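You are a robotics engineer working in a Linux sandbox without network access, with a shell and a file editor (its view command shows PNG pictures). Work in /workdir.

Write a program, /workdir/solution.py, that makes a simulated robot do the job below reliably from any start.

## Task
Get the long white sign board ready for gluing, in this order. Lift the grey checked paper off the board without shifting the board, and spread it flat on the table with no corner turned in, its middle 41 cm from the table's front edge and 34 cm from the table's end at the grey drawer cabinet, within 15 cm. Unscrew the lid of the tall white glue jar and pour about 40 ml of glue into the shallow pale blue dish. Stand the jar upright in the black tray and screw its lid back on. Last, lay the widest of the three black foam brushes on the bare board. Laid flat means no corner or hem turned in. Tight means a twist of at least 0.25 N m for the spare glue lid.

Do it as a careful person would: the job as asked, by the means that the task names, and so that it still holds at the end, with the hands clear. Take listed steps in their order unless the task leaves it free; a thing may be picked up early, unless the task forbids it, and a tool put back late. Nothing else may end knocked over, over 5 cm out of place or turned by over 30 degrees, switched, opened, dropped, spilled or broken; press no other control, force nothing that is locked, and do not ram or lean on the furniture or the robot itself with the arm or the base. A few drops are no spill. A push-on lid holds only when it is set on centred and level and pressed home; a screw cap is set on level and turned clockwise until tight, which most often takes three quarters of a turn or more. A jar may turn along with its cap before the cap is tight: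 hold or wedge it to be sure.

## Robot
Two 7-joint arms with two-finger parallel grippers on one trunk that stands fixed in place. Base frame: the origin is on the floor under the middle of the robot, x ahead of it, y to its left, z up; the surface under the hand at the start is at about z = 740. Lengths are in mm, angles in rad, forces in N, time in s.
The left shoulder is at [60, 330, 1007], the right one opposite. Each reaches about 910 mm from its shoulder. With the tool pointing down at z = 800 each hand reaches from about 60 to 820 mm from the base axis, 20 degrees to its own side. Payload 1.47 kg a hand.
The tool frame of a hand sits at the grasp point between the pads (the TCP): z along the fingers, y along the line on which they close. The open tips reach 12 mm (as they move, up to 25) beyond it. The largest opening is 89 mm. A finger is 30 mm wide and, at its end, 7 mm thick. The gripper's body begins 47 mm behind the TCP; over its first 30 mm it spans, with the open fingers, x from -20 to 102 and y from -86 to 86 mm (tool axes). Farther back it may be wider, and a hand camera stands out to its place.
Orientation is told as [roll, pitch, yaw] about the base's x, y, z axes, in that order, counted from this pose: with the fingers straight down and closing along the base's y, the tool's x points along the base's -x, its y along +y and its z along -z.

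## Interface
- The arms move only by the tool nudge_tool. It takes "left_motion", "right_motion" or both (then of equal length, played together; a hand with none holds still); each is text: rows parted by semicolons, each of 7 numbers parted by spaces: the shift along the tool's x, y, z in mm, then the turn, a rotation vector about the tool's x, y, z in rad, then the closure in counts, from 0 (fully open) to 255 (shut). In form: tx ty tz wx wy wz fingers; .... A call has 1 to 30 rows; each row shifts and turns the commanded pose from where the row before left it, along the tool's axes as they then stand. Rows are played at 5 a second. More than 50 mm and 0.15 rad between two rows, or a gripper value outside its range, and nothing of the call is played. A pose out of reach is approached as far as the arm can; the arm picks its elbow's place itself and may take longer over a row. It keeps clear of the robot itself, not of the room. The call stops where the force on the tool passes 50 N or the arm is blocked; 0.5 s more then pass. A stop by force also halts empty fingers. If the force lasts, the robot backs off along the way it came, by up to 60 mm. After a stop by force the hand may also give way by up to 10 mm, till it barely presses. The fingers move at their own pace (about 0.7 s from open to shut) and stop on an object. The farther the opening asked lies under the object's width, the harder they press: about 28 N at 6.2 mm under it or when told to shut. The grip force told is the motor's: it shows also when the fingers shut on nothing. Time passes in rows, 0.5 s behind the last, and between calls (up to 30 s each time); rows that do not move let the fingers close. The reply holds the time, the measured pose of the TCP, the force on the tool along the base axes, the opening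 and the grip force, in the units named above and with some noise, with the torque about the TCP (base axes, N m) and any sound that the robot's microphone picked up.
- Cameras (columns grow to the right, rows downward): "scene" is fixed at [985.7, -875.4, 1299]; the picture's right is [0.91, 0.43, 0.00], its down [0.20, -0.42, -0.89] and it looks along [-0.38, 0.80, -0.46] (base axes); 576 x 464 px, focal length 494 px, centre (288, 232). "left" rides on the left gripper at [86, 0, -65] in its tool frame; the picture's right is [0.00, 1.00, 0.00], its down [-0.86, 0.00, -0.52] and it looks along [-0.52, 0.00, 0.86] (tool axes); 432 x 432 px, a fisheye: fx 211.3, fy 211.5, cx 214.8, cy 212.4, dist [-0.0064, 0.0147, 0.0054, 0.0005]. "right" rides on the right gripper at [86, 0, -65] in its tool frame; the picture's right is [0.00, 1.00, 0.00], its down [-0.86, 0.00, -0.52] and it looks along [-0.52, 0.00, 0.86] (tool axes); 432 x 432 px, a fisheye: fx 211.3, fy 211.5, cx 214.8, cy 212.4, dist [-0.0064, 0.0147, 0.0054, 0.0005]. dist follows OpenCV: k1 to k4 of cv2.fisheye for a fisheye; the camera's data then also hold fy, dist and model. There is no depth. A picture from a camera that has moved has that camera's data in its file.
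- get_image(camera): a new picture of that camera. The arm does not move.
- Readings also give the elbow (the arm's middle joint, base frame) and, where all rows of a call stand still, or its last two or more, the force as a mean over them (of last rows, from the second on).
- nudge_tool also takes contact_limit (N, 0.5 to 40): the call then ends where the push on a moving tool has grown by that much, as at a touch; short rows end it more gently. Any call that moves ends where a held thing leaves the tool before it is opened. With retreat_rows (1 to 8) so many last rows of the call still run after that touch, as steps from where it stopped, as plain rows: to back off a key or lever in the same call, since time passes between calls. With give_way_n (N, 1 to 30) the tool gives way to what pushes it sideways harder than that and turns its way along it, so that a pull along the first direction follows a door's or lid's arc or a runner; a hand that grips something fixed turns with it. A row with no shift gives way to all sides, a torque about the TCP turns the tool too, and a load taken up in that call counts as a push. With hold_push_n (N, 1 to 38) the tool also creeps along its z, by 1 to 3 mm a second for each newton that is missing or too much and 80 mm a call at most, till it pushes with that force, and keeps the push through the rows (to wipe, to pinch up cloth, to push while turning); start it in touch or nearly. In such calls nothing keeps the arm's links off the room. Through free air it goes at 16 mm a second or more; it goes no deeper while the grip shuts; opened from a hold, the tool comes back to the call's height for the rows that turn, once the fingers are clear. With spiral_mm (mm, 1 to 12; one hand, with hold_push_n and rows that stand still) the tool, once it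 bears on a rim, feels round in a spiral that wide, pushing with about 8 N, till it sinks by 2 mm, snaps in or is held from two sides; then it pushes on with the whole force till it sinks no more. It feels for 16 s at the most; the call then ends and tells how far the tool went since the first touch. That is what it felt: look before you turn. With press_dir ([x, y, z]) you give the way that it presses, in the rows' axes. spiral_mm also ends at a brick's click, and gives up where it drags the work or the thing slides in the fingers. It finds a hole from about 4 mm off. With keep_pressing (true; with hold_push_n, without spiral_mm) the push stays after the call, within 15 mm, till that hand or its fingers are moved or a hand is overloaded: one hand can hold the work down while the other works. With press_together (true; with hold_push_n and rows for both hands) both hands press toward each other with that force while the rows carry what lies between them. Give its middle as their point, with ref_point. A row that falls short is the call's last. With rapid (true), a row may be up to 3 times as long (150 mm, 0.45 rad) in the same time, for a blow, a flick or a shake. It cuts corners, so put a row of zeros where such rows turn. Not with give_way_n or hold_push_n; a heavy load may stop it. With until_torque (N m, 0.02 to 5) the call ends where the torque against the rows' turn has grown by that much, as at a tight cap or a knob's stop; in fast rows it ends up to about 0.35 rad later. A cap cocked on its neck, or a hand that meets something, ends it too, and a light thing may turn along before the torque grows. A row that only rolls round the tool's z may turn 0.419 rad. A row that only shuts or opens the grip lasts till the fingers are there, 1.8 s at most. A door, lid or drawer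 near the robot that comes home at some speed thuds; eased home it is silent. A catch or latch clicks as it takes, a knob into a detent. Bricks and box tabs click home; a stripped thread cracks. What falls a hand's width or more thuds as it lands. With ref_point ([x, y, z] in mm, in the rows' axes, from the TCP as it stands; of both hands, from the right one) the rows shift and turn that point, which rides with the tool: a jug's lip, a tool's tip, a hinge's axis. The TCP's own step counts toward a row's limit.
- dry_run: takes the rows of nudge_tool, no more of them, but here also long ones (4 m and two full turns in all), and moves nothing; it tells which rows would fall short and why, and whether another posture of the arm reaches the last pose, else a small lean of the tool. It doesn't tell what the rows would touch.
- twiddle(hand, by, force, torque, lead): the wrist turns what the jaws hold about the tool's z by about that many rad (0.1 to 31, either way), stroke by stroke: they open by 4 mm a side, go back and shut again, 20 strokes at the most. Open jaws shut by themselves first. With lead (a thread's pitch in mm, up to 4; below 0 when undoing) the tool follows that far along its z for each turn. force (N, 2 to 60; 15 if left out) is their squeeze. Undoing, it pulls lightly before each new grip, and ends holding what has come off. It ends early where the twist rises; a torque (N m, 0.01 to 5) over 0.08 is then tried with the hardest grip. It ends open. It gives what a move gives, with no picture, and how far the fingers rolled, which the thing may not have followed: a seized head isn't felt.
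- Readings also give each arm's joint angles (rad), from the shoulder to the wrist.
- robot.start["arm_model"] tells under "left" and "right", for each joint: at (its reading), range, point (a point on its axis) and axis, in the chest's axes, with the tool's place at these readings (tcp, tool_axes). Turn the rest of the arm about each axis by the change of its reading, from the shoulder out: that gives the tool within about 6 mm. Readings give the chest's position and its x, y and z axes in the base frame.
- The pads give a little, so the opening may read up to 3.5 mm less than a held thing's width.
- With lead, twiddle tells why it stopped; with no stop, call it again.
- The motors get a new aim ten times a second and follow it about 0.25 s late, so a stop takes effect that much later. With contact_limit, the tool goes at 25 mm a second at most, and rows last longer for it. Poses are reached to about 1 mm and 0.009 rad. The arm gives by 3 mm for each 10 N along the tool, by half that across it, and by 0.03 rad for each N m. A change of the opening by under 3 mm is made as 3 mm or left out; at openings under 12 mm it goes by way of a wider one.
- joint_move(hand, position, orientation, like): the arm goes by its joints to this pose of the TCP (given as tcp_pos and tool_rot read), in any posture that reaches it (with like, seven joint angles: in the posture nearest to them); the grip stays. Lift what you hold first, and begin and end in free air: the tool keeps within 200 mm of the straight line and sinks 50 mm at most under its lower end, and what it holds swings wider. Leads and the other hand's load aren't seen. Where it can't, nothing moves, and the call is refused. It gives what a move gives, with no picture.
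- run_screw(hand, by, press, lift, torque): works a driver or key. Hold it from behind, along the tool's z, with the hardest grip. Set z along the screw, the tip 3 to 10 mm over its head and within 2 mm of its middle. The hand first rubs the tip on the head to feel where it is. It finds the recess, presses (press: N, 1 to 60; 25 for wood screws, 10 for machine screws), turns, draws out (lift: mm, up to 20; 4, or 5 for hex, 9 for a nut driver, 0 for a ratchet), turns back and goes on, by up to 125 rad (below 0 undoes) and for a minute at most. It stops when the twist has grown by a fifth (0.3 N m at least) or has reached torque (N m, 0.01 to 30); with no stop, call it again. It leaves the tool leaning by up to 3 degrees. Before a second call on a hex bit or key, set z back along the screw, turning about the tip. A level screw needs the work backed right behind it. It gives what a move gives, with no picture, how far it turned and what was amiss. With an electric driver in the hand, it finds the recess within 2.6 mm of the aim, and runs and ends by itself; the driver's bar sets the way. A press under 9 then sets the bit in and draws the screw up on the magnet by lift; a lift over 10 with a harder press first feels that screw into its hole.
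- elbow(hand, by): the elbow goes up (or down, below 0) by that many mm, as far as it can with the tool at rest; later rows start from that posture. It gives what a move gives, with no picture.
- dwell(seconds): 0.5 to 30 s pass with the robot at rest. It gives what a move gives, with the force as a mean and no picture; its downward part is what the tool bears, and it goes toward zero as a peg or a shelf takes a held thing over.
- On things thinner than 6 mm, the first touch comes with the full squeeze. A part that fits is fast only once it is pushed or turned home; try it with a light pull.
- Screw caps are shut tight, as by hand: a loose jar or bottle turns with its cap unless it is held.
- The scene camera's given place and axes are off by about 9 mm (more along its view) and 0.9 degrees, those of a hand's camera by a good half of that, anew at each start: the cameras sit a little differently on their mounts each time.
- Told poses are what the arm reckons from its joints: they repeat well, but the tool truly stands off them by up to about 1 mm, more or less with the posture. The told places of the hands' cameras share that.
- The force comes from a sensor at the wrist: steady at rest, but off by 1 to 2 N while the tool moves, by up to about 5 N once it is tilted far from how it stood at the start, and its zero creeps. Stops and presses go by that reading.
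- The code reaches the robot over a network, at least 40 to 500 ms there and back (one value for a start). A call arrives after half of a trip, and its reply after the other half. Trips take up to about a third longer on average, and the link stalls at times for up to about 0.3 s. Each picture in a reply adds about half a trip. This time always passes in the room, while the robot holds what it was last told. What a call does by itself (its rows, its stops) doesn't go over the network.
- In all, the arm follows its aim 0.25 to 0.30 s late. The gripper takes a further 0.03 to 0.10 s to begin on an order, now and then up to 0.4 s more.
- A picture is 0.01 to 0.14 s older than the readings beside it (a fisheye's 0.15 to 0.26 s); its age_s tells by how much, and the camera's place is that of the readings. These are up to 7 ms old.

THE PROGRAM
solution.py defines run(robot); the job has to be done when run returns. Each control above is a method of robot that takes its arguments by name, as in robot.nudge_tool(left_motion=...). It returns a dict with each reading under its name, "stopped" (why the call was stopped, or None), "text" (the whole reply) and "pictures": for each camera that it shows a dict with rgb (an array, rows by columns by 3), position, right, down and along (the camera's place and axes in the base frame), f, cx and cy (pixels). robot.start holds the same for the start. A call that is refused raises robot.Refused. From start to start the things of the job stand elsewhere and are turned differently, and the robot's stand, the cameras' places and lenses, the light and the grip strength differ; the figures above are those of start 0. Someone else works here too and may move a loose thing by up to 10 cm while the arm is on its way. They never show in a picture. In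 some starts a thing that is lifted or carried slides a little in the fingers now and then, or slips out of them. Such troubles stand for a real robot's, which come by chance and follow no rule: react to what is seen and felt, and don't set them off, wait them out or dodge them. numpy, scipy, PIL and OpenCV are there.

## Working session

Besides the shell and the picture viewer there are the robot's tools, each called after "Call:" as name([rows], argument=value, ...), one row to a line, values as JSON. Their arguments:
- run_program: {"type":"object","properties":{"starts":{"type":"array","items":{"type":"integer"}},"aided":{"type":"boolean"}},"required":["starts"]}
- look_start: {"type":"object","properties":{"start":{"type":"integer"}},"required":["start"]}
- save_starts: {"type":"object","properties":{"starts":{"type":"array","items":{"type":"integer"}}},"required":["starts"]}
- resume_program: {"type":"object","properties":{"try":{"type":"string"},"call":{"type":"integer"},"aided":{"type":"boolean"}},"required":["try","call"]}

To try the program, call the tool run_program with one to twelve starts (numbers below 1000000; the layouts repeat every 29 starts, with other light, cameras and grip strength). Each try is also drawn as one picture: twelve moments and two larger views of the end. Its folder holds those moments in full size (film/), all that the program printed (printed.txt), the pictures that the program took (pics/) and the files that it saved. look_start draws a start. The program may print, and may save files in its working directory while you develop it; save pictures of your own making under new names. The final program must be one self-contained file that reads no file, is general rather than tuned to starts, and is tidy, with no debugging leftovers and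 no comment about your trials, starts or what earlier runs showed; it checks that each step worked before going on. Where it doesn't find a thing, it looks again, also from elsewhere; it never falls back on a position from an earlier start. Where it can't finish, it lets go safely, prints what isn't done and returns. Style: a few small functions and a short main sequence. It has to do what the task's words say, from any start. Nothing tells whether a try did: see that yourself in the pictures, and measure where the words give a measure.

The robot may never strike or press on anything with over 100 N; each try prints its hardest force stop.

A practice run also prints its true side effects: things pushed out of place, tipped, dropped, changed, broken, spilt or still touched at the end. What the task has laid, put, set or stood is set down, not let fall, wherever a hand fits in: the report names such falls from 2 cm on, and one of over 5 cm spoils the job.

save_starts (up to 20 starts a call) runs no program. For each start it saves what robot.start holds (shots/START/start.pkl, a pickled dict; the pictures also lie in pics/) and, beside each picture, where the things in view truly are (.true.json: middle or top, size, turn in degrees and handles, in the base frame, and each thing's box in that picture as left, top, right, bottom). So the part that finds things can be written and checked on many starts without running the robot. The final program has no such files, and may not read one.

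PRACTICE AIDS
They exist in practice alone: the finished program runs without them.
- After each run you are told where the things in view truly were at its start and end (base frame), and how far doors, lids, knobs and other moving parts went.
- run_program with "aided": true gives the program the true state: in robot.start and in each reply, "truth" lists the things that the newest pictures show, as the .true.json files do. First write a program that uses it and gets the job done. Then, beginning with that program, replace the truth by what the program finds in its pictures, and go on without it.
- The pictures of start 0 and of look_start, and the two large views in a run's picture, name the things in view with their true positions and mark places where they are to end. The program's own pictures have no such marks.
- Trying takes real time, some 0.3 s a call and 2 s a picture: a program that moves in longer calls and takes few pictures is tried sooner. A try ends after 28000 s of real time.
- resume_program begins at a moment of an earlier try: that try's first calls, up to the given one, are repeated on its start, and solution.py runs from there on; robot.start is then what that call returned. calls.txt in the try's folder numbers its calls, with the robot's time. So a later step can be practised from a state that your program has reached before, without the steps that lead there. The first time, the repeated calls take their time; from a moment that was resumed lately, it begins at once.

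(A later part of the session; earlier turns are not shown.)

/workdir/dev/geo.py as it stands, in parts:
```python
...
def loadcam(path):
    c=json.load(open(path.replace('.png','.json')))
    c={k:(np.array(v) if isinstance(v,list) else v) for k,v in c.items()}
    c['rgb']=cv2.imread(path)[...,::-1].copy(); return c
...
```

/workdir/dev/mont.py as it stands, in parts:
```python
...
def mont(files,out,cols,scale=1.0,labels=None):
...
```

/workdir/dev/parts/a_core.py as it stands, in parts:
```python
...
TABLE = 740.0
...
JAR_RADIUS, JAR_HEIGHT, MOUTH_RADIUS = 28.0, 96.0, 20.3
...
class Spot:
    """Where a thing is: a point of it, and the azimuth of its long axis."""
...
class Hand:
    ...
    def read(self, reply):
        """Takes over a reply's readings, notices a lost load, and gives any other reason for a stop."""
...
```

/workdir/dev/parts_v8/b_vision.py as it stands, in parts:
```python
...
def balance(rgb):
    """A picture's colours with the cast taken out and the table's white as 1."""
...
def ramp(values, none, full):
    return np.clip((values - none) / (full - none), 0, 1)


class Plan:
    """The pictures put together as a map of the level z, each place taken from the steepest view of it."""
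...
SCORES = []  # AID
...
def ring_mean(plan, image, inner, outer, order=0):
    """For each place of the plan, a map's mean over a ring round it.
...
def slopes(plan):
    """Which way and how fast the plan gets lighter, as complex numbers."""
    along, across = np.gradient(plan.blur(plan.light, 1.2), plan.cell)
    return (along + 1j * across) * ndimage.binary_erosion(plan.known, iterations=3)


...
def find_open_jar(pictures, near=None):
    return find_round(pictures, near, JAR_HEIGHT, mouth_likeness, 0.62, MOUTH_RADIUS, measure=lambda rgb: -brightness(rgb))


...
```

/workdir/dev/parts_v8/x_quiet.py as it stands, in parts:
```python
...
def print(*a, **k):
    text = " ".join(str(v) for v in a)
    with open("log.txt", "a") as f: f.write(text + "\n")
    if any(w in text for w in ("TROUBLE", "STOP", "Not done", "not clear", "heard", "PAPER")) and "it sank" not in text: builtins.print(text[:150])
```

View /workdir/dev/m223.png

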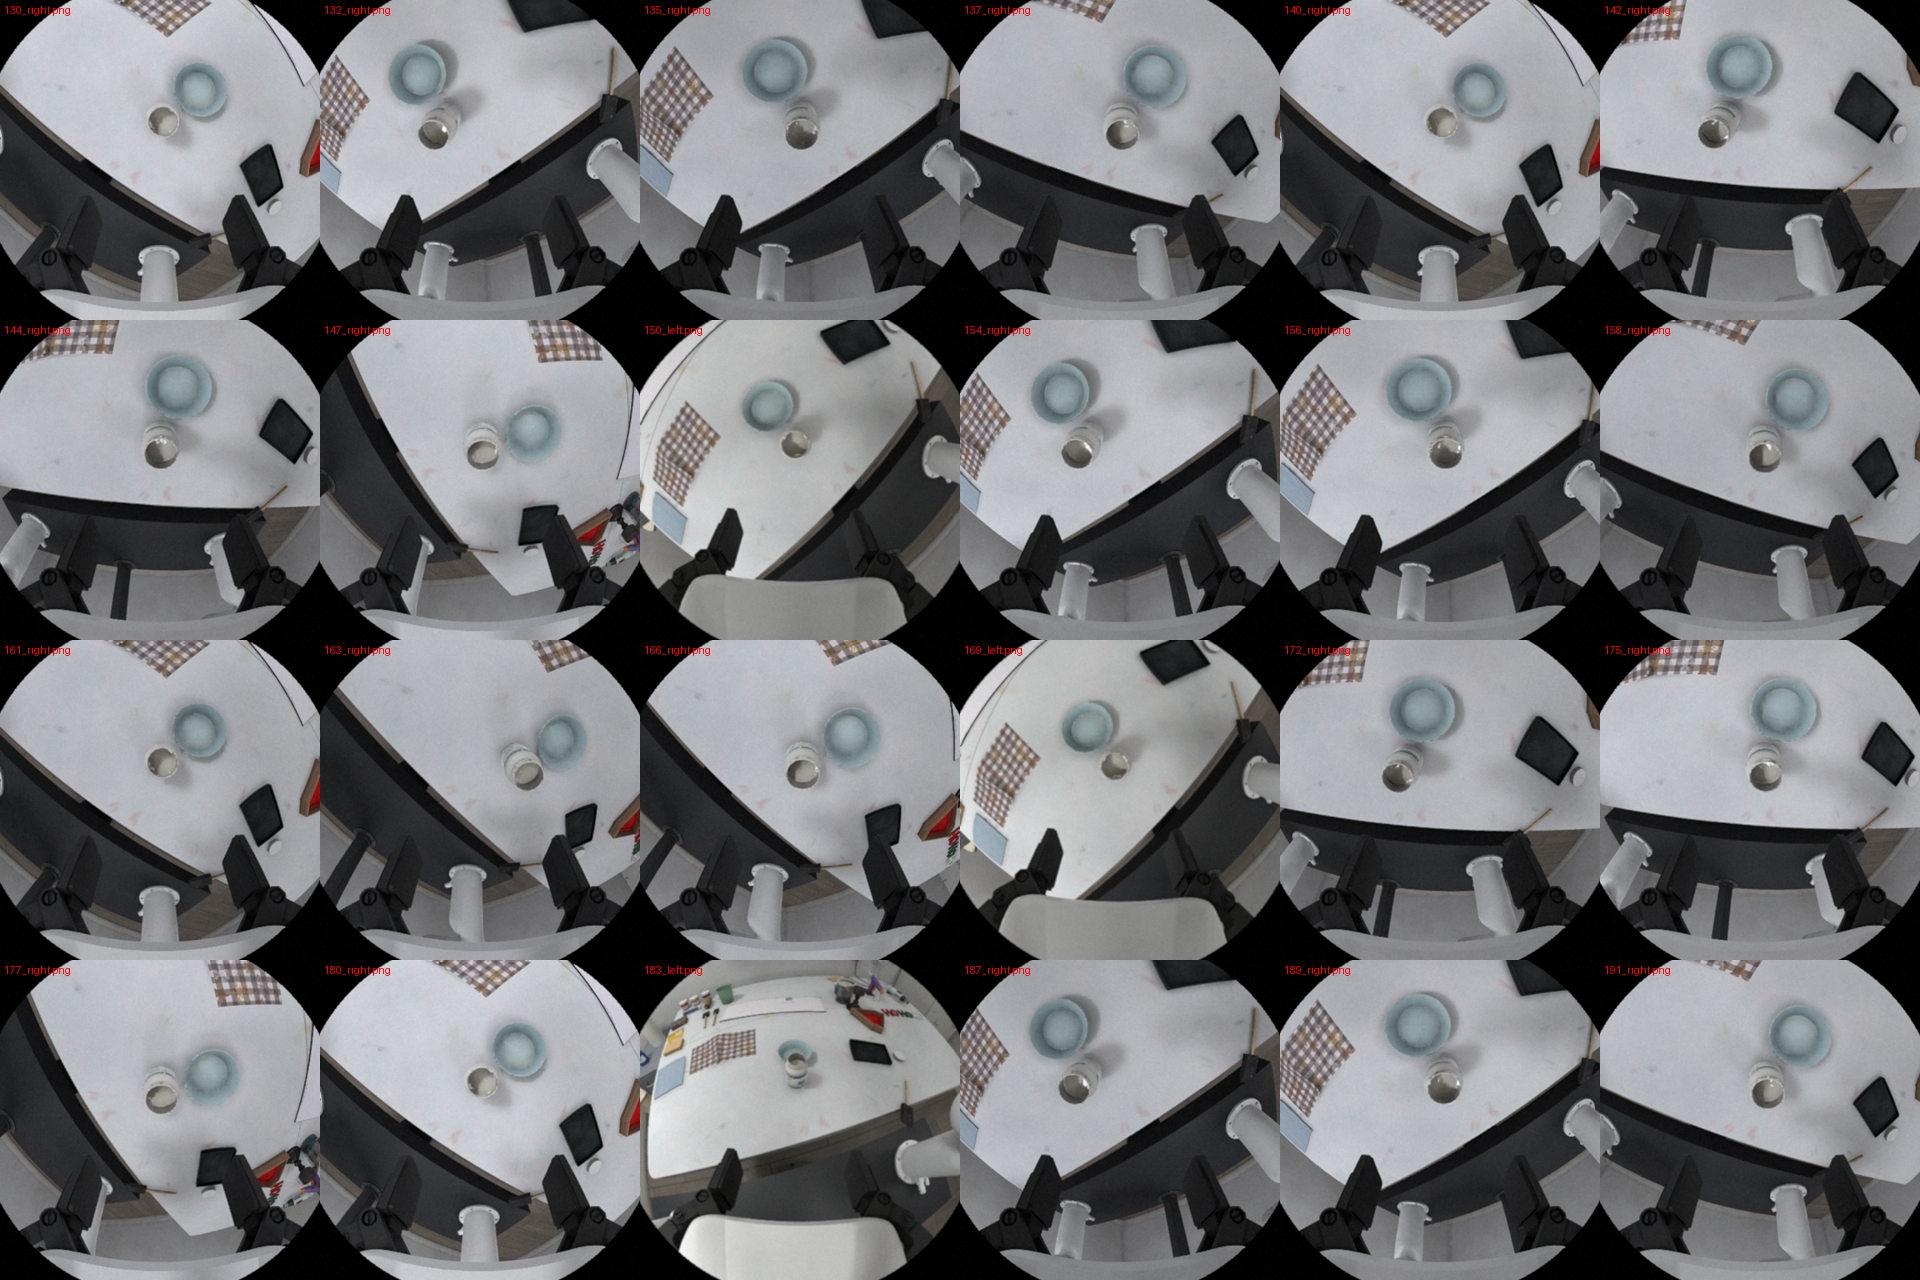

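```bash
cd /workdir; sed -n 878,1448p solution.py
```

```text
    only_passing = bench.jar_open and foot[2] < TRAY_FLOOR
    lids = np.ones(len(azimuths)) if only_passing else lid_rooms(bench, holder, foot)
    rooms = np.minimum(rooms, np.minimum.outer(lids, lid_rooms(bench, holder, tray)).ravel())
    merits = rooms * (1 + 0.2 * bench.setbacks * bench.dice.random(len(rooms)))
    best = np.argmax(merits - [0.02 * (abs(first - last) + abs(abs(first) - 1.5)) for first, last in pairs])
    return rooms[best], pairs[best][0], postures[best]


def sight_jar(bench, hand):
    """Finds the jar from above in three views, which also show how the hand's camera is off."""
    over, options = at_height(bench.spots["jar"].point, TRAVEL), []
    for swing in (0, -0.8, 0.8):
        first, last = (pointing(azimuth_of(over - hand.arm.shoulder) + swing + way) for way in (-0.55, 0.55))
        options += [(hand, 0.1 * abs(swing), [(over + aside * first[:, 1], first), (over, first), (over, last)]) for aside in (-65, 65)]
    effects, points = [], []
    for pose in bench.go(options)[1]:
        if points:
            hand.move(pose)
        spot = bench.confirm(hand, "jar", 35)
        ray = spot.point + LID_ON_JAR * UP - hand.p - hand.rot @ CAMERA_MOUNT
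        effects.append(np.hstack([np.eye(2), hand.rot[:2] - np.outer(ray[:2] / ray[2], hand.rot[2])]))
        points.append(spot.point[:2].copy())
    fit, scatter = np.linalg.lstsq(np.vstack(effects), np.hstack(points), rcond=None)[:2]
    if scatter.sum() > 4 or np.linalg.norm(fit[2:]) > 40:
        raise Trouble("the views of the jar do not agree")
    spot.point[:2] = fit[:2]
    hand.camera_error += fit[2:]
    return spot.point


def grip_lid(hand, pose):
    """Comes down round the lid and grips it. Gives the force that was read with nothing held."""
    hand.opening = LID_OPENING
    hand.move(above(pose, 32), within=0.6)
    if hand.touch(pose):
        raise Trouble("the fingers do not get round the lid")
    idle = hand.feel()
    hand.grip(2 * LID_RADIUS, "lid")
    return idle


def shift_jar(bench, place):
    """Carries the shut jar by its lid to a place where a hand gets at its body."""
    hand = min(bench.hands, key=lambda hand: apart(hand.arm.shoulder, bench.spots["jar"].point))
    take = sight_jar(bench, hand) + LID_GRIP * UP, hand.rot
    lay = place + LID_GRIP * UP, hand.rot
    grip_lid(hand, take)
    hand.carry("jar")
    hand.move(above(take, 40), above(lay, 40), above(lay, 15), step=10)
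    hand.touch(above(lay, -8), 2)
    hand.release(56, LID_OPENING, OPEN)
    bench.spots["jar"] = Spot(place)


def choose_hold(bench):
    """Chooses the hand that is to hold the jar, after shifting the shut jar if it stands badly for both.

    The hands keep their parts if they can, and swap them after several setbacks.
    """
    jar, plans, keep = bench.spots["jar"].point, [], 1 if bench.setbacks < 3 else -1
    others = [] if bench.poured or bench.jar_open else bench.free_places(jar, JAR_RADIUS + 20)
    for place in (jar, *itertools.islice(others, 24)):
        plans += [(*plan_hold(bench, hand, place), hand, place) for hand in bench.hands if not hand.holds]
        room, azimuth, posture, holder, place = max(plans, key=lambda plan: (
            plan[0] > 0, keep * (plan[3] is bench.holder), plan[0] + 0.1 * (plan[4] is jar)))
        if room > 0.33:
            break
    if room < 0:
        raise Trouble("no hand gets at the jar")
    if place is not jar:
        shift_jar(bench, place)
    return holder, azimuth, posture


def hold_jar(bench):
    """One hand takes hold of the jar's body where it stands, unless it has it; the other is to turn the lid."""
    if bench.holder and bench.holder.holds:
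        return
    if bench.turner:
        bench.turner.arm.refused.clear()
    if bench.setbacks:
        bench.locate("jar", 330)
    holder, azimuth, posture = choose_hold(bench)
    turner = bench.other(holder)
    take = hold_pose(sight_jar(bench, turner), azimuth)
    bench.park(turner)
    holder.travel(above(take, LID_ON_JAR + 40 - HOLD_HEIGHT), posture)
    if holder.touch(take):
        raise Trouble("the fingers do not get round the jar")
    holder.move(take, within=0.7)
    holder.grip(2 * JAR_RADIUS - 1, "jar")
    holder.carry("jar")
    bench.holder, bench.turner = holder, turner


# ---------------------------------------------------------------- the lid

def roll_rows(angle, opening, sink=0.0, swing=0.28):
    """Rows that turn a hand about its fingers' axis, clockwise from above for a positive angle."""
    count = int(abs(angle) / swing) + 1
    return [(UP * sink / count, UP * angle / count, opening)] * count


def regrip_rows(angle, sink=0.0):
    return [(STILL, STILL, LID_OPENING)] + roll_rows(angle, LID_OPENING, sink) + [(STILL, STILL, 54.0), (STILL, STILL, SHUT)]


def lid_resists(turner, idle, rows=()):
    """Plays rows, then pulls the gripped lid up by 3 mm and tells whether the jar holds it back."""
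    stopped = turner.play([*rows, (-3 * UP, STILL, SHUT)] + [(STILL, STILL, SHUT)] * 3)
    if stopped:
        raise Trouble(stopped)
    turner.expect(2 * LID_RADIUS, "lid")
    return (idle - turner.force)[2] > 1.5


def over_jar(bench, end):
    """The turning hand looks at the held jar from above. Gives its pose round the lid, at that end of a stroke."""
    holder, turner = bench.holder, bench.turner
    bench.go([(turner, 0, lid_path(holder, bench.spots["jar"].point, holder.azimuth))])
    return lid_path(holder, bench.confirm(turner, "jar", 8).point, holder.azimuth)[end]


def unscrew(bench):
    """Turns the lid back stroke by stroke till it comes away."""
    hold_jar(bench)
    turner, rows = bench.turner, []
    idle = grip_lid(turner, over_jar(bench, 1))
    for _ in range(20):
        held = lid_resists(turner, idle, rows + roll_rows(-STROKE, SHUT, -PITCH * STROKE / (2 * np.pi)))
        if not held and not turner.touch(above(turner.pose, 16), 6):
            turner.expect(2 * LID_RADIUS, "lid")
            turner.carry("lid")
            bench.jar_open, bench.screwed = True, 0.0
            return
        rows = [(3 * UP, STILL, SHUT)] + regrip_rows(STROKE)
    raise Trouble("the lid does not come off")


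def lid_pose(place, azimuth):
    """The fingers round the lid where it lies on the table."""
    return at_height(place, TABLE + LID_HEIGHT + LID_GRIP - LID_ON_JAR), pointing(azimuth)


def holding_hand(foot, azimuth):
    """A jar that stands there with a level hand round it, as cylinders."""
    parts = ((0, 50, 105), (70, 65, 190), (160, 65, 170), (260, 65, 200))
    return [[*(foot - back * heading(azimuth))[:2], radius, TABLE + top] for back, radius, top in parts]


def lid_way(bench, places):
    """The turning hand moves off the held jar. Gives its way, low if it can be, round the other hand to the best of the places."""
    turner, foot, ahead, options = bench.turner, bench.spots["jar"].point, heading(bench.holder.azimuth), []
    turner.move(raised(turner.pose, LID_CARRY), (at_height(foot + 60 * ahead, LID_CARRY), turner.rot), step=14, within=15)
    for place, azimuth, height in itertools.product(places, ALL_ROUND, (LID_CARRY, TRAVEL)):
        pose = lid_pose(place, azimuth)
        bend = place + max((turner.p - place) @ ahead, 0) * ahead, pose[1]
        twist = Rotation.from_matrix(turner.rot.T @ pose[1]).magnitude()
        cost = (apart(place, foot) + apart(place, bench.spots["tray"].point)) / 400 + twist / 8 + (height - LID_CARRY) / 100
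        level = [raised(corner, height) for corner in (turner.pose, bend, pose)]
        options.append((turner, cost, [turner.pose, *level, raised(pose, LID_CARRY), pose]))
    ways = rank(options, bench.things() + holding_hand(foot, bench.holder.azimuth), LID_OPENING, from_here=True)
    return ways and ways[0][1][:-1]


def lay_lid(bench):
    """Lays the lid on the table, clear of where the jar is held now and later; with no room it stays in the hand."""
    turner, holder, foot, tray = bench.turner, bench.holder, bench.spots["jar"].point, bench.spots["tray"].point
    holds = [(foot, holder.azimuth)] + [(tray, azimuth) for azimuth in hold_azimuths(holder)[1:-1]]
    taken = [part for hold in holds for part in holding_hand(*hold)]
    places = bench.free_places((foot + tray) / 2, LID_RADIUS + 24)
    way = lid_way(bench, itertools.islice((p for p in places if all(apart(p, part) > part[2] + 55 for part in taken)), 24))
    if way:
        turner.move(*way, step=14, swing=0.08)
        bench.spots["lid"] = Spot(at_height(turner.p, TABLE))
        land(turner, lid_pose(turner.p, azimuth_of(turner.rot[:, 0])))
        turner.release(56, LID_OPENING)


def open_jar(bench):
    if not bench.jar_open:
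        unscrew(bench)
        lay_lid(bench)
    return True


def trace_lid(bench):
    """Looks whether the dropped lid has fallen back onto the standing jar, or else where it lies."""
    jar = bench.spots["jar"]
    bench.go([(bench.turner, 0, lid_path(bench.holder, jar.point, azimuth)[:1]) for azimuth in hold_azimuths(bench.holder)])
    seen = find_shut_jar([bench.look(bench.turner)], jar)
    bench.jar_open = not seen or apart(seen.point, jar.point) > LID_RADIUS
    if bench.jar_open:
        bench.locate("lid")


def fetch_lid(bench):
    """Brings the lid from the table to the held jar, and tells whether the other hand could keep hold of that."""
    turner, place = bench.turner, bench.spots["lid"].point
    way = lid_way(bench, [place])
    if way:
        turner.move(*way)
    else:
        step_back(bench)
        poses = [lid_pose(place, azimuth) for azimuth in ALL_ROUND]
        bench.go([(turner, 0, [raised(pose, LID_CARRY), pose]) for pose in poses], bench.things(), LID_OPENING)
    grip_lid(turner, lid_pose(bench.confirm(turner, "lid").point, azimuth_of(turner.rot[:, 0])))
    turner.carry("lid")
    if way:
        turner.move(*way[::-1], step=14, swing=0.08)
    return bool(way)


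def land(hand, pose):
    """Lowers the load from a little over pose till it bears on something, and gives the hand's height."""
    hand.move(above(pose, 24), within=0.5)
    hand.touch(above(pose, -14))
    return hand.p[2]


def seat_lid(bench, seat):
    """Sets the lid on the jar's neck, where it sinks lower than on the rim, and grips it anew."""
    turner = bench.turner
    rim = land(turner, (seat[0] + 6 * seat[1][:, 1], seat[1]))
    turner.move(above(turner.pose, 8), step=8)
    if land(turner, seat) > rim - 5:
        rim = max(rim, turner.p[2])
        turner.fingers(SHUT, SHUT, SHUT, hold_push_n=8, spiral_mm=6)
    if turner.p[2] > max(rim - 5, seat[0][2] + 2.5):
        step_back(bench)
        set_down(bench, turner)
        raise Trouble("the lid does not go on")
    turner.release(56, LID_OPENING)
    bench.spots["lid"] = Spot(at_height(seat[0], TABLE))
    turner.move(seat, step=4, within=0.7)
    idle = turner.feel()
    turner.grip(2 * LID_RADIUS, "lid")
    bench.jar_open = False
    return idle


def lid_is_tight(turner, free_moment):
    """Turns on by very little at a time and reads the twist."""
    for _ in range(6):
        turner.play(roll_rows(0.03, SHUT) + [(STILL, STILL, SHUT)] * 2)
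        if (turner.moment - free_moment)[2] > 0.36:
            return True
    return False


def tighten(bench):
    """Turns the gripped lid clockwise stroke by stroke and tells whether it has become tight."""
    turner, free_moment = bench.turner, bench.turner.moment
    while bench.screwed < 11:
        start = turner.rot
        sink = min(PITCH * STROKE / (2 * np.pi), turner.p[2] - TRAY_FLOOR - LID_GRIP)
        stopped = turner.play(roll_rows(STROKE, SHUT, sink, 0.1), until_torque=0.45)
        turner.expect(2 * LID_RADIUS, "lid")
        tight = stopped and lid_is_tight(turner, free_moment)
        stroke = Rotation.from_matrix(start.T @ turner.rot).as_rotvec()[2]
        bench.screwed += max(stroke, 0.2)
        if tight:
            return True
        turner.play(regrip_rows(-stroke))
    return False


def screw_on(bench):
    """Screws the lid on tight and takes both hands off the jar. A lid that sits askew is taken off again."""
    to_fetch = bench.jar_open and not bench.turner.holds
    if to_fetch and bench.setbacks > 1:
        bench.locate("lid")
    hold_jar(bench)
    turner, pose = bench.turner, over_jar(bench, 2)
    if to_fetch and not fetch_lid(bench):
        return False
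    idle = seat_lid(bench, above(pose, PITCH)) if bench.jar_open else grip_lid(turner, pose)
    sound = tighten(bench) and bench.screwed > 2.5 and lid_resists(turner, idle)
    turner.release(56, LID_OPENING)
    if not sound:
        unscrew(bench)
        return False
    bench.park(turner)
    set_down(bench, bench.holder)
    return True


# ---------------------------------------------------------------- carrying the open jar

JAR_TILTS = (40, 50, 55, 60, 63, 67, 71, 76, 82, 90, 96)
JAR_KEEPS = (160, 146, 137, 126, 118, 106, 94, 76, 56, 29, 10)


def pour_options(bench, dish):
    holder = bench.holder
    return [(holder, 0.1 * abs(azimuth - holder.azimuth),
             [raised(holder.pose, CARRY)] + [pour_pose(holder, dish, azimuth, tilt) for tilt in (0, 1.7)])
            for azimuth in hold_azimuths(holder)]


def stand_options(bench, tray):
    holder, foot, options = bench.holder, at_height(tray, TRAY_FLOOR), []
    for azimuth, room in zip(hold_azimuths(holder), lid_rooms(bench, holder, foot)):
        stand = hold_pose(foot, azimuth)
        if room > 0:
            options.append((holder, 0.05 * abs(azimuth - holder.azimuth) - 2 * room, [raised(holder.pose, CARRY), raised(stand, CARRY), stand]))
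    return options


def watch(bench, point, aside, height):
    """The turning hand's camera looks at point past the jar that hangs over it."""
    holder, along = bench.holder, heading(bench.holder.azimuth)
    in_the_way = [[*(holder.p - back * along)[:2], 70, CARRY + 130] for back in (90, 190)]
    in_the_way += [[*(point - holder.sign * side * np.cross(UP, along))[:2], 35, CARRY + 45] for side in (0, 50, 90)]
    options = []
    for offset, twist, up in itertools.product((0, -0.4, 0.4), (-1.8, -1.57, -1.2, 1.2, 1.57, 1.8), (height, height + 40)):
        azimuth = holder.azimuth + aside + offset
        rot = pointing(azimuth + twist)
        pose = at_height(point, TABLE + up) + 0.68 * up * heading(azimuth) - rot @ CAMERA_MOUNT, rot
        options.append((bench.turner, abs(offset) + up / 100 + 0.3 * abs(twist), [pose]))
    bench.go(options, bench.things(jar=False) + in_the_way, 2 * LID_RADIUS if bench.turner.holds else OPEN)


def bring_jar(bench, name, options):
    """Carries the jar over the dish or the tray and has the other hand see that this is still there.

    It goes in short calls, so that a slip is noticed at once. With no way, the jar is set down to be taken anew.
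    """
    hold_jar(bench)
    holder, point = bench.holder, bench.spots[name].point
    bench.park(bench.turner)
    ways = rank(options(bench, point), bench.things(jar=False), 2 * JAR_RADIUS, from_here=True)
    if not ways:
        set_down(bench, holder)
        raise Trouble("the jar has no clear way to the %s" % name)
    holder.move(*ways[0][1][:2], step=14, swing=0.07, burst=3)
    for aside, height in ((0, 190), (0.9, 280), (-0.9, 280)):
        watch(bench, point, aside, height)
        seen = bench.glance(bench.turner, name)
        if seen and not aside and apart(seen.point, point) < 20:
            return seen.point
        if seen:
            raise Trouble("the %s has been moved" % name)
    bench.survey(name)
    raise Trouble("the %s has been moved" % name)


def pour(bench):
    """Tips the jar by small steps till the puddle shows how much has run, then by the angle that gives the rest."""
    holder, dish = bench.holder, bring_jar(bench, "dish", pour_options)
    azimuth = holder.azimuth

    def tip(degrees, seconds):
        holder.move(pour_pose(holder, dish, azimuth, np.radians(degrees)), swing=0.06)
        bench.robot.dwell(seconds=seconds)
        ml = glue_in_dish(bench.look(bench.turner), dish)
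        return ml

    try:
        for bench.tilted in np.arange(max(bench.tilted, 45), JAR_TILTS[-1], 3):
            poured = tip(bench.tilted, 0.8)
            if poured > 1 and (poured := tip(bench.tilted, 2.5)) > 7:
                break
        else:
            raise Trouble("no glue shows in the dish")
        keep = np.interp(bench.tilted, JAR_TILTS, JAR_KEEPS) - max(GLUE_ML - poured, 0)
        bench.tilted = np.interp(keep, JAR_KEEPS[::-1], JAR_TILTS[::-1])
        tip(bench.tilted, 5)
        if tip(45, 2) < 15:
            raise Trouble("there is too little glue in the dish")
    finally:
        holder.move(pour_pose(holder, dish, azimuth, 0), swing=0.1)
    bench.poured = True
    return True


def stand_jar(bench):
    """Sets the jar down in the tray, lets it find its feet and grips it anew."""
    holder, foot = bench.holder, at_height(bring_jar(bench, "tray", stand_options), TRAY_FLOOR)
    stand = hold_pose(foot, holder.azimuth)
    bench.turner.rise()
    holder.move(raised(stand, CARRY), above(stand, 25), step=8)
    if not holder.touch(above(stand, -8), 2):
        raise Trouble("the jar does not come to stand")
    bench.spots["jar"] = Spot(foot)
    holder.release(58, 62, 66)
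    holder.move(stand, within=0.7)
    holder.grip(2 * JAR_RADIUS - 1, "jar")
    holder.carry("jar")
    return True


# ---------------------------------------------------------------- brush

BRUSH_OPENING, HANDLE = 36.0, 10.0
BRUSH_SHAPE = np.vstack([patch((-100, 0), (-5, 5), 10), patch((0, 65), (-25, 25), 5)])


def brush_pose(brush, twist, lean):
    """The fingers round a lying brush's handle, with their nearer edges clear of its head."""
    back = 34 + 13 * np.sign(lean) * np.cos(twist)
    return tip_pose(brush.point + 2 * UP - back * heading(brush.azimuth), brush.azimuth + twist, lean)


def brush_outline(brush):
    return brush.point[:2] + BRUSH_SHAPE @ turn(-brush.azimuth * UP)[:2, :2]


def steady_tray(bench, hand):
    """The other hand presses on the jar in the tray, so that a brush caught under the tray's rim does not lift them."""
    other, top = bench.other(hand), bench.spots["jar"].point + LID_ON_JAR * UP
    poses = [(lean, tip_pose(top, azimuth, -lean)) for lean in (0, 0.3, 0.6) for azimuth in ALL_ROUND]
    in_the_way = [[*centre[:2], radius + 25, centre[2] + 130] for centre, radius in hand.balls()]
    ways = rank([(other, lean, [above(pose, 100), pose]) for lean, pose in poses], in_the_way, SHUT)
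    if ways:
        pose = bench.take_way(ways, alone=False)[1][1]
        bench.confirm(other, "jar")
        other.opening = SHUT
        other.move(above(pose, 15))
        other.touch(above(pose, -10))
        other.fingers(SHUT, SHUT, SHUT, hold_push_n=10, keep_pressing=True, press_dir=(other.rot.T @ -UP).tolist())


def lay_options(hand, take, brush, board):
    """The ways within reach to lay a brush on the board, once it is gripped in the pose take."""
    options = []
    for way, skew, along, sway in itertools.product((0, np.pi), (0, -0.4, 0.4, -0.75, 0.75), (-130, -65, 0, 65, 130), (0, -0.3, 0.3)):
        azimuth = board.azimuth + way + skew
        neck = at_height(board.point, BOARD_TOP) + along * heading(board.azimuth) + 12 * heading(azimuth)
        swing = turn(sway * heading(azimuth)) @ turn((azimuth - brush.azimuth) * UP)
        lay = neck + swing @ (take[0] - brush.point), swing @ take[1]
        if hand.arm.excess(above(lay, 60)) < -10:
            options.append((hand, abs(skew) + 2 * abs(sway) + abs(along) / 500, [above(lay, 60), lay]))
    return options


def take_options(bench, brush, board, at_tray):
    """The ways to grip the brush that get it to the board; at the tray they leave the jar to the other hand."""
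    options = []
    for hand, flip, twist, lean in itertools.product(bench.hands, (0, np.pi), (0, -0.25, 0.25), (0, 0.3, 0.5)):
        take = brush_pose(brush, flip + twist, lean)
        crossing = at_tray and hand.sign * (take[0] - bench.spots["jar"].point)[1] < 0
        costs = [option[1] for option in lay_options(hand, take, brush, board)]
        if len(costs) > 3:
            options.append((hand, lean + 3 * abs(twist) + min(costs) + 2 * crossing, [above(take, 130), take]))
    return options


def clear_of_tray(bench, take):
    """The pose that sets the gripped brush back on the table a little way from the tray."""
    outline = brush_outline(bench.spots["brush"])
    shift = max((35 * heading(azimuth) for azimuth in ALL_ROUND), key=lambda shift: bench.gap(outline + shift[:2], "tray", "dish"))
    return take[0] + shift, take[1]


def put_brush(bench, hand, lay):
    """Lowers the brush slowly till it is level and all but lies, and lets go without pressing on its foam."""
    bench.spots["brush"] = Spot(at_height(lay[0], TABLE))
    for force in (2, 5):
        if hand.p[2] > lay[0][2] + 8:
            hand.touch(above(lay, 3), force)
    hand.release(30, 30, 30)
    hand.move((hand.p - 40 * hand.rot[:, 2], hand.rot), step=8)


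def move_brush(bench):
    """Lays the brush on the board unless that is done. One that lies against the tray is first moved clear of it."""
    board, brush = bench.locate("board", 400), bench.locate("brush")
    if bench.brush_laid and board.outside(brush_outline(brush), BOARD_SIZE).max() < 12:
        return True
    brush.point[2] = BOARD_TOP if board.outside(brush.point, BOARD_SIZE) < 0 else TABLE
    at_tray = bench.gap(brush_outline(brush), "tray") < 6
    hand, (lift, take) = bench.go(take_options(bench, brush, board, at_tray), bench.things(), BRUSH_OPENING)
    lays = lay_options(hand, take, brush, board)
    take = take[0] + at_height(bench.confirm(hand, "brush").point - brush.point, 0), take[1]
    hand.opening, bench.brush_laid = BRUSH_OPENING, False
    hand.move(above(take, 20))
    hand.touch(take)
    hand.grip(HANDLE, "brush")
    if at_tray and bench.setbacks < 2:
        steady_tray(bench, hand)
    hand.carry("brush")
    hand.move(lift, step=12)
    if at_tray:
        lay = clear_of_tray(bench, take)
        hand.move(above(lay, 110), above(lay, 75), step=12)
    else:
        lay = bench.go(lays, bench.things(), HANDLE)[1][1]
    put_brush(bench, hand, lay)
    bench.brush_laid = not at_tray


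# ---------------------------------------------------------------- the job

def look_round(bench):
    bench.survey("corner", "paper", "tray", "dish", "jar", "brush")
    bench.spots["board"] = bench.spots["paper"]
    return True


def in_the_air(bench, hand):
    """Whether the hand bears a load that does not stand on anything."""
    standing = hand is bench.holder and hand.holds == "jar" and hand.p[2] < TRAY_FLOOR + HOLD_HEIGHT + 3
    return hand.holds and not standing


def set_down(bench, hand):
    """Lowers any load onto the bare table, lets go and takes the hand up."""
    if in_the_air(bench, hand):
        place = next(bench.free_places(hand.p, 40), hand.p)
        hand.move((at_height(place, hand.p[2]), hand.rot), step=14)
        hand.touch(raised(hand.pose, TABLE + 15), 2)
        bench.spots[hand.holds] = Spot(at_height(place, TABLE))
    if hand.width > 0.7 and hand.p[2] < TRAVEL - 25:
        hand.release(*np.linspace(hand.width + 4, min(hand.width + 34, OPEN), 4))
    hand.rise()


def step_back(bench, keep_jar=False):
    """Frees the hands for a new attempt; the loose lid and the lifted open jar stay in them, and if told the standing one."""
    for hand in sorted(bench.hands, key=lambda hand: hand is bench.holder):
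        if not (bench.jar_open if in_the_air(bench, hand) else keep_jar and hand.holds):
            set_down(bench, hand)
        if hand in bench.free_hands():
            bench.park(hand)


def insist(bench, step, tries=8):
    """Repeats a step till it reports that its work is done."""
    bench.setbacks, mishap = 0, None
    for _ in range(tries):
        try:
            if mishap:
                step_back(bench, keep_jar=bench.setbacks < 2)
            if isinstance(mishap, Dropped) and mishap.name == "lid" and not in_the_air(bench, bench.holder):
                trace_lid(bench)
            mishap = None
            if step(bench):
                return
        except (Trouble, bench.robot.Refused) as trouble:
            print("Setback: %s" % trouble)
            bench.setbacks, mishap = bench.setbacks + 1, trouble
            if isinstance(trouble, Dropped):
                bench.spots[trouble.name] = Spot(at_height(trouble.point, TABLE))
    raise Trouble(mishap or "it does not stay as it should")


def let_go(bench):
    """Leaves both hands empty and clear of the table."""
    for hand in sorted(bench.hands, key=lambda hand: hand is bench.holder):
        try:
            set_down(bench, hand)
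            bench.park(hand)
        except (Trouble, bench.robot.Refused) as trouble:
            print("The %s hand is not clear: %s" % (hand.side, trouble))


STEPS = ((look_round, "find the things"), (move_paper, "spread the paper on the table"), (open_jar, "unscrew the lid"),
         (pour, "pour the glue"), (stand_jar, "stand the jar in the tray"), (screw_on, "screw the lid on"),
         (move_brush, "lay the brush on the board"))


def run(robot):
    bench = Bench(robot)
    for index, (step, _) in enumerate(STEPS):
        try:
            insist(bench, step)
        except Trouble as trouble:
            print("Not done (%s): %s." % (trouble, ", ".join(words for _, words in STEPS[index:])))
            break
    let_go(bench)
```

```bash
cd /workdir/dev; grep -n "SCORES" parts/*.py | head; cat > t32.py <<'E'
import sys,glob,re,json,numpy as np
sys.path.insert(0,'/workdir/dev')
from geo import loadcam
from mont import mont
exec(open('/workdir/dev/parts/a_core.py').read()+open('/workdir/dev/parts/b_vision.py').read())
fs=[f for f in sorted(glob.glob('/workdir/runs/072_start223/pics/*.png')) if 130<=int(f.split('/')[-1][:3])<=191]
near=None
for f in fs:
    c=loadcam(f); c['rgb']=balance(c['rgb']); c['in_front']=[]
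    s=find_open_jar([c],near)
    if near is None: near=s
    print(f[-13:],c['position'],s and s.point.round(1),round(SCORES[-1],2))
E
python3 t32.py; ls
```

```text
parts/b_vision.py:108:        SCORES.append(self.score)  # AID
parts/b_vision.py:112:SCORES = []  # AID
parts/b_vision.py:250:    SCORES.append(score[cell])  # AID
parts/b_vision.py:307:    SCORES.append((round(float(width), 1), round(float(radius), 1), round(float(share), 2)))  # AID
parts/c_steps.py:84:            log(self, "survey", np.array(SCORES[-len(names):]), *[self.robot.miss(name, spot) for name, spot in found.items()])  # AID
parts/c_steps.py:107:        log(self, "glance", hand.side, self.robot.miss(name, spot), SCORES[-1])  # AID
parts/c_steps.py:427:    log(bench, "fell back?", SCORES[-1], seen)  # AID
parts/c_steps.py:598:        if ml and seconds > 1: log(bench, "puddle", degrees, ml, SCORES[-1])  # AID
130_right.png [ 401.9  -75.5 1069.2] None 0.41
132_right.png [ 411.2 -193.7 1035.3] [391.6 -88.3 740. ] 0.66
135_right.png [ 453.9 -143.5 1034.9] [387.8 -90.9 740. ] 0.86
137_right.png [ 468.2  -54.3 1036.4] None 0.55
140_right.png [ 403.   -75.9 1068.6] None 0.57
142_right.png [ 479.9 -145.7 1034.9] [390.7 -86.5 740. ] 0.89
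144_right.png [ 472.5  -80.  1036. ] None 0.61
147_right.png [ 420.1   -9.1 1036.1] None 0.48
/150_left.png [ 398.6 -101.7 1067.7] [391.5 -82.  740. ] 0.7
154_right.png [ 415.3 -186.8 1035.9] [391.2 -87.6 740. ] 0.89
156_right.png [ 457.  -139.3 1034.7] [388. -91. 740.] 0.77
158_right.png [ 470.8  -49.9 1036.1] None 0.52
161_right.png [ 402.9  -76.2 1068.9] None 0.57
163_right.png [ 393.    20.1 1035.5] None 0.58
166_right.png [ 442.8  -23.2 1035.1] None 0.49
/169_left.png [ 398.9 -104.3 1067.3] [391.8 -81.7 740. ] 0.72
172_right.png [ 483.6 -138.2 1035.3] [390.  -86.2 740. ] 0.9
175_right.png [ 477.7  -74.1 1036. ] [390.2 -90.  740. ] 0.65
177_right.png [ 423.1   -2.9 1036.2] None 0.48
180_right.png [ 403.1  -75.7 1068.7] None 0.59
/183_left.png [ 153.5  -14.1 1103.1] [384.4 -80.3 740. ] 0.83
187_right.png [ 409.3 -185.6 1035.5] [391.9 -87.7 740. ] 0.85
189_right.png [ 451.  -136.3 1035. ] [388.9 -91.9 740. ] 0.76
191_right.png [ 462.9  -46.5 1035.3] None 0.55
build.sh
dbg1.py
dbg2.py
dbg3.py
dishv.py
e1.py
e10.py
e11.py
e12.py
e13.py
e14.py
e15.py
e16.py
e17.py
e18.py
e2.py
e3.py
e4.py
e5.py
e6.py
e7.py
e8.py
e9.py
ed.py
fake.py
final.py
final_a.py
final_b.py
fk.sh
geo.py
jarcurve.py
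k.py
k2.py
k3.py
k4.py
lay.py
lib0.py
light.py
m223.png
mkplans.py
mont.py
o.py
parts
parts_v1
parts_v2
parts_v3
parts_v4
parts_v5
parts_v6
parts_v7
parts_v8
summ.py
sv.py
t1.py
t10.py
t11.py
t12.py
t13.py
t14.py
t15.py
t16.py
t17.py
t18.py
t19.py
t2.py
t20.py
t21.py
t22.py
t23.py
t24.py
t25.py
t26.py
t27.py
t28.py
t29.py
t3.py
t30.py
t31.py
t32.py
t4.py
t5.py
t6.py
t7.py
t8.py
t9.py
vis.py
```

```bash
cd /workdir/dev; cat > t33.py <<'E'
import sys,glob,re,json,numpy as np
sys.path.insert(0,'/workdir/dev')
from geo import loadcam
from mont import mont
exec(open('/workdir/dev/parts/a_core.py').read()+open('/workdir/dev/parts/b_vision.py').read())
fs=[f for f in sorted(glob.glob('/workdir/runs/072_start223/pics/*.png')) if 130<=int(f.split('/')[-1][:3])<=191]
near=Spot(np.array([390.,-88,740]))
ims=[];ls=[]
for f in fs:
    c=loadcam(f); c['rgb']=balance(c['rgb']); c['in_front']=[]
    s=find_open_jar([c],near); sc=SCORES[-1]
    plan=Plan([c],(near.point,50),TABLE+JAR_HEIGHT,0.4)
    p2=Plan([c],(near.point,60),TABLE+JAR_HEIGHT,2.2)
    slope = slopes(p2)
    edge = ring_mean(p2, slope / (np.abs(slope) + 0.012), MOUTH_RADIUS - 2.8, MOUTH_RADIUS + 0.2, 1)
    fl=ring_mean(p2, ramp(p2.light, 0.2, 0.14) + ramp(np.abs(slope), 0.03, 0.07), 0, MOUTH_RADIUS - 5)
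    cell=np.unravel_index(edge.argmax(),edge.shape)
    print(f[-13:],round(sc,2),round(edge[cell],2),round(fl[cell],2),p2.x[cell].round(),p2.y[cell].round())
    ims.append(np.uint8(np.clip(plan.rgb[...,::-1]*220,0,255))); ls.append(f[-13:-4]+' %.2f'%sc)
mont(ims,'/workdir/v/a.png',6,1.0,ls)
print(MOUTH_RADIUS,JAR_RADIUS,JAR_HEIGHT)
E
python3 t33.py; grep -n "open_jar\|mouth" t*.py e*.py dbg*.py | head -20
```

```text
130_right.png 0.58 0.42 0.07 394.0 -84.0
132_right.png 0.86 0.67 0.01 392.0 -86.0
135_right.png 0.85 0.69 0.03 387.0 -86.0
137_right.png 0.54 0.46 0.17 385.0 -89.0
140_right.png 0.59 0.44 0.06 392.0 -84.0
142_right.png 0.89 0.71 0.02 389.0 -82.0
144_right.png 0.62 0.53 0.11 387.0 -89.0
147_right.png 0.47 0.44 0.17 389.0 -89.0
/150_left.png 0.68 0.58 0.1 392.0 -80.0
154_right.png 0.89 0.7 0.01 392.0 -86.0
156_right.png 0.76 0.64 0.08 385.0 -86.0
158_right.png 0.53 0.52 0.19 387.0 -89.0
161_right.png 0.57 0.44 0.09 392.0 -84.0
163_right.png 0.58 0.51 0.13 396.0 -91.0
166_right.png 0.49 0.49 0.19 392.0 -89.0
/169_left.png 0.71 0.6 0.08 392.0 -80.0
172_right.png 0.9 0.73 0.03 389.0 -82.0
175_right.png 0.64 0.54 0.1 389.0 -89.0
177_right.png 0.45 0.44 0.18 392.0 -86.0
180_right.png 0.58 0.46 0.08 392.0 -84.0
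/183_left.png 0.84 0.67 0.03 385.0 -80.0
187_right.png 0.85 0.65 0.01 392.0 -86.0
189_right.png 0.77 0.63 0.08 387.0 -86.0
191_right.png 0.55 0.51 0.15 392.0 -91.0
20.3 28.0 96.0
t22.py:5:    p=L(n+'.png'); pl=Plan([p],(np.array([*c,0.]),70),840,0.45); s=find_open_jar([p],Spot(np.array([*c,744.])))
t22.py:14:    f,p=best[-1]; pl=Plan([p],(tr,70),840,0.45); s=find_open_jar([p],Spot(at_height(tr,744.)))
t23.py:3:if not os.path.exists('/tmp/mouths.pkl'):
t23.py:11:                near=Spot(at_height(tr,744.)); sp=find_open_jar([p],near); sc=SCORES[-1]; find_shut_jar([p],near)
t23.py:13:    pickle.dump(C,open('/tmp/mouths.pkl','wb'))
t23.py:14:C=pickle.load(open('/tmp/mouths.pkl','rb'))
t23.py:15:def v0(plan): return mouth_likeness(plan)
t32.py:10:    s=find_open_jar([c],near)
t33.py:11:    s=find_open_jar([c],near); sc=SCORES[-1]
t5.py:7:for d,side,(a,b,c,m),jar,mouth in (('018_start0','right',(19,21,36,156),(439,-299),(342,-48)),('022_start102','right',(93,95,108,199),(353,-114),(328,-13)),('022_start102','right',(79,82,None,None),(289,-228),None),('022_start101','right',(97,99,113,None),(374,28),None),('018_start21','right',(32,35,50,166),(JX,JY),(286,-116))):
t5.py:19:            f=find_mouth([p],Spot(np.array([*mouth,740.])+[3,-4,0])); print('   mouth',R,f and f.point[:2]-mouth,SCORES[-1])
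t5.py:20:        im=show(Plan([p],(np.array([*mouth,0.]),45),840,0.25)); cv2.circle(im,(180,180),82,(0,0,255),1); ims.append(im)
t6.py:4:for d,n,mouth in (('018_start0',156,(342,-48)),('022_start102',199,(328,-13)),('018_start21',166,(286,-116))):
t6.py:6:    near=Spot(np.array([*mouth,744.])+[3,-4,0])
t6.py:7:    f=find_open_jar([p],near); print(d,f and f.point[:2]-mouth,SCORES[-1])
t6.py:8:    plan=Plan([p],around(near,170),840,2.2); sc=mouth_likeness(plan)*(ring_mean(plan,plan.known,0,MOUTH_RADIUS+4)>0.97)
t6.py:9:    sc2=sc*(np.hypot(plan.x-mouth[0],plan.y-mouth[1])>12); print('  next',sc2.max())
t7.py:4:for d,n,mouth in (('018_start0',156,(342,-48)),('022_start102',199,(328,-13)),('018_start21',166,(286,-116))):
t7.py:6:    f=find_open_jar([p],Spot(np.array([*mouth,744.]))); c=f.point
e11.py:106:def open_jar(bench):
```

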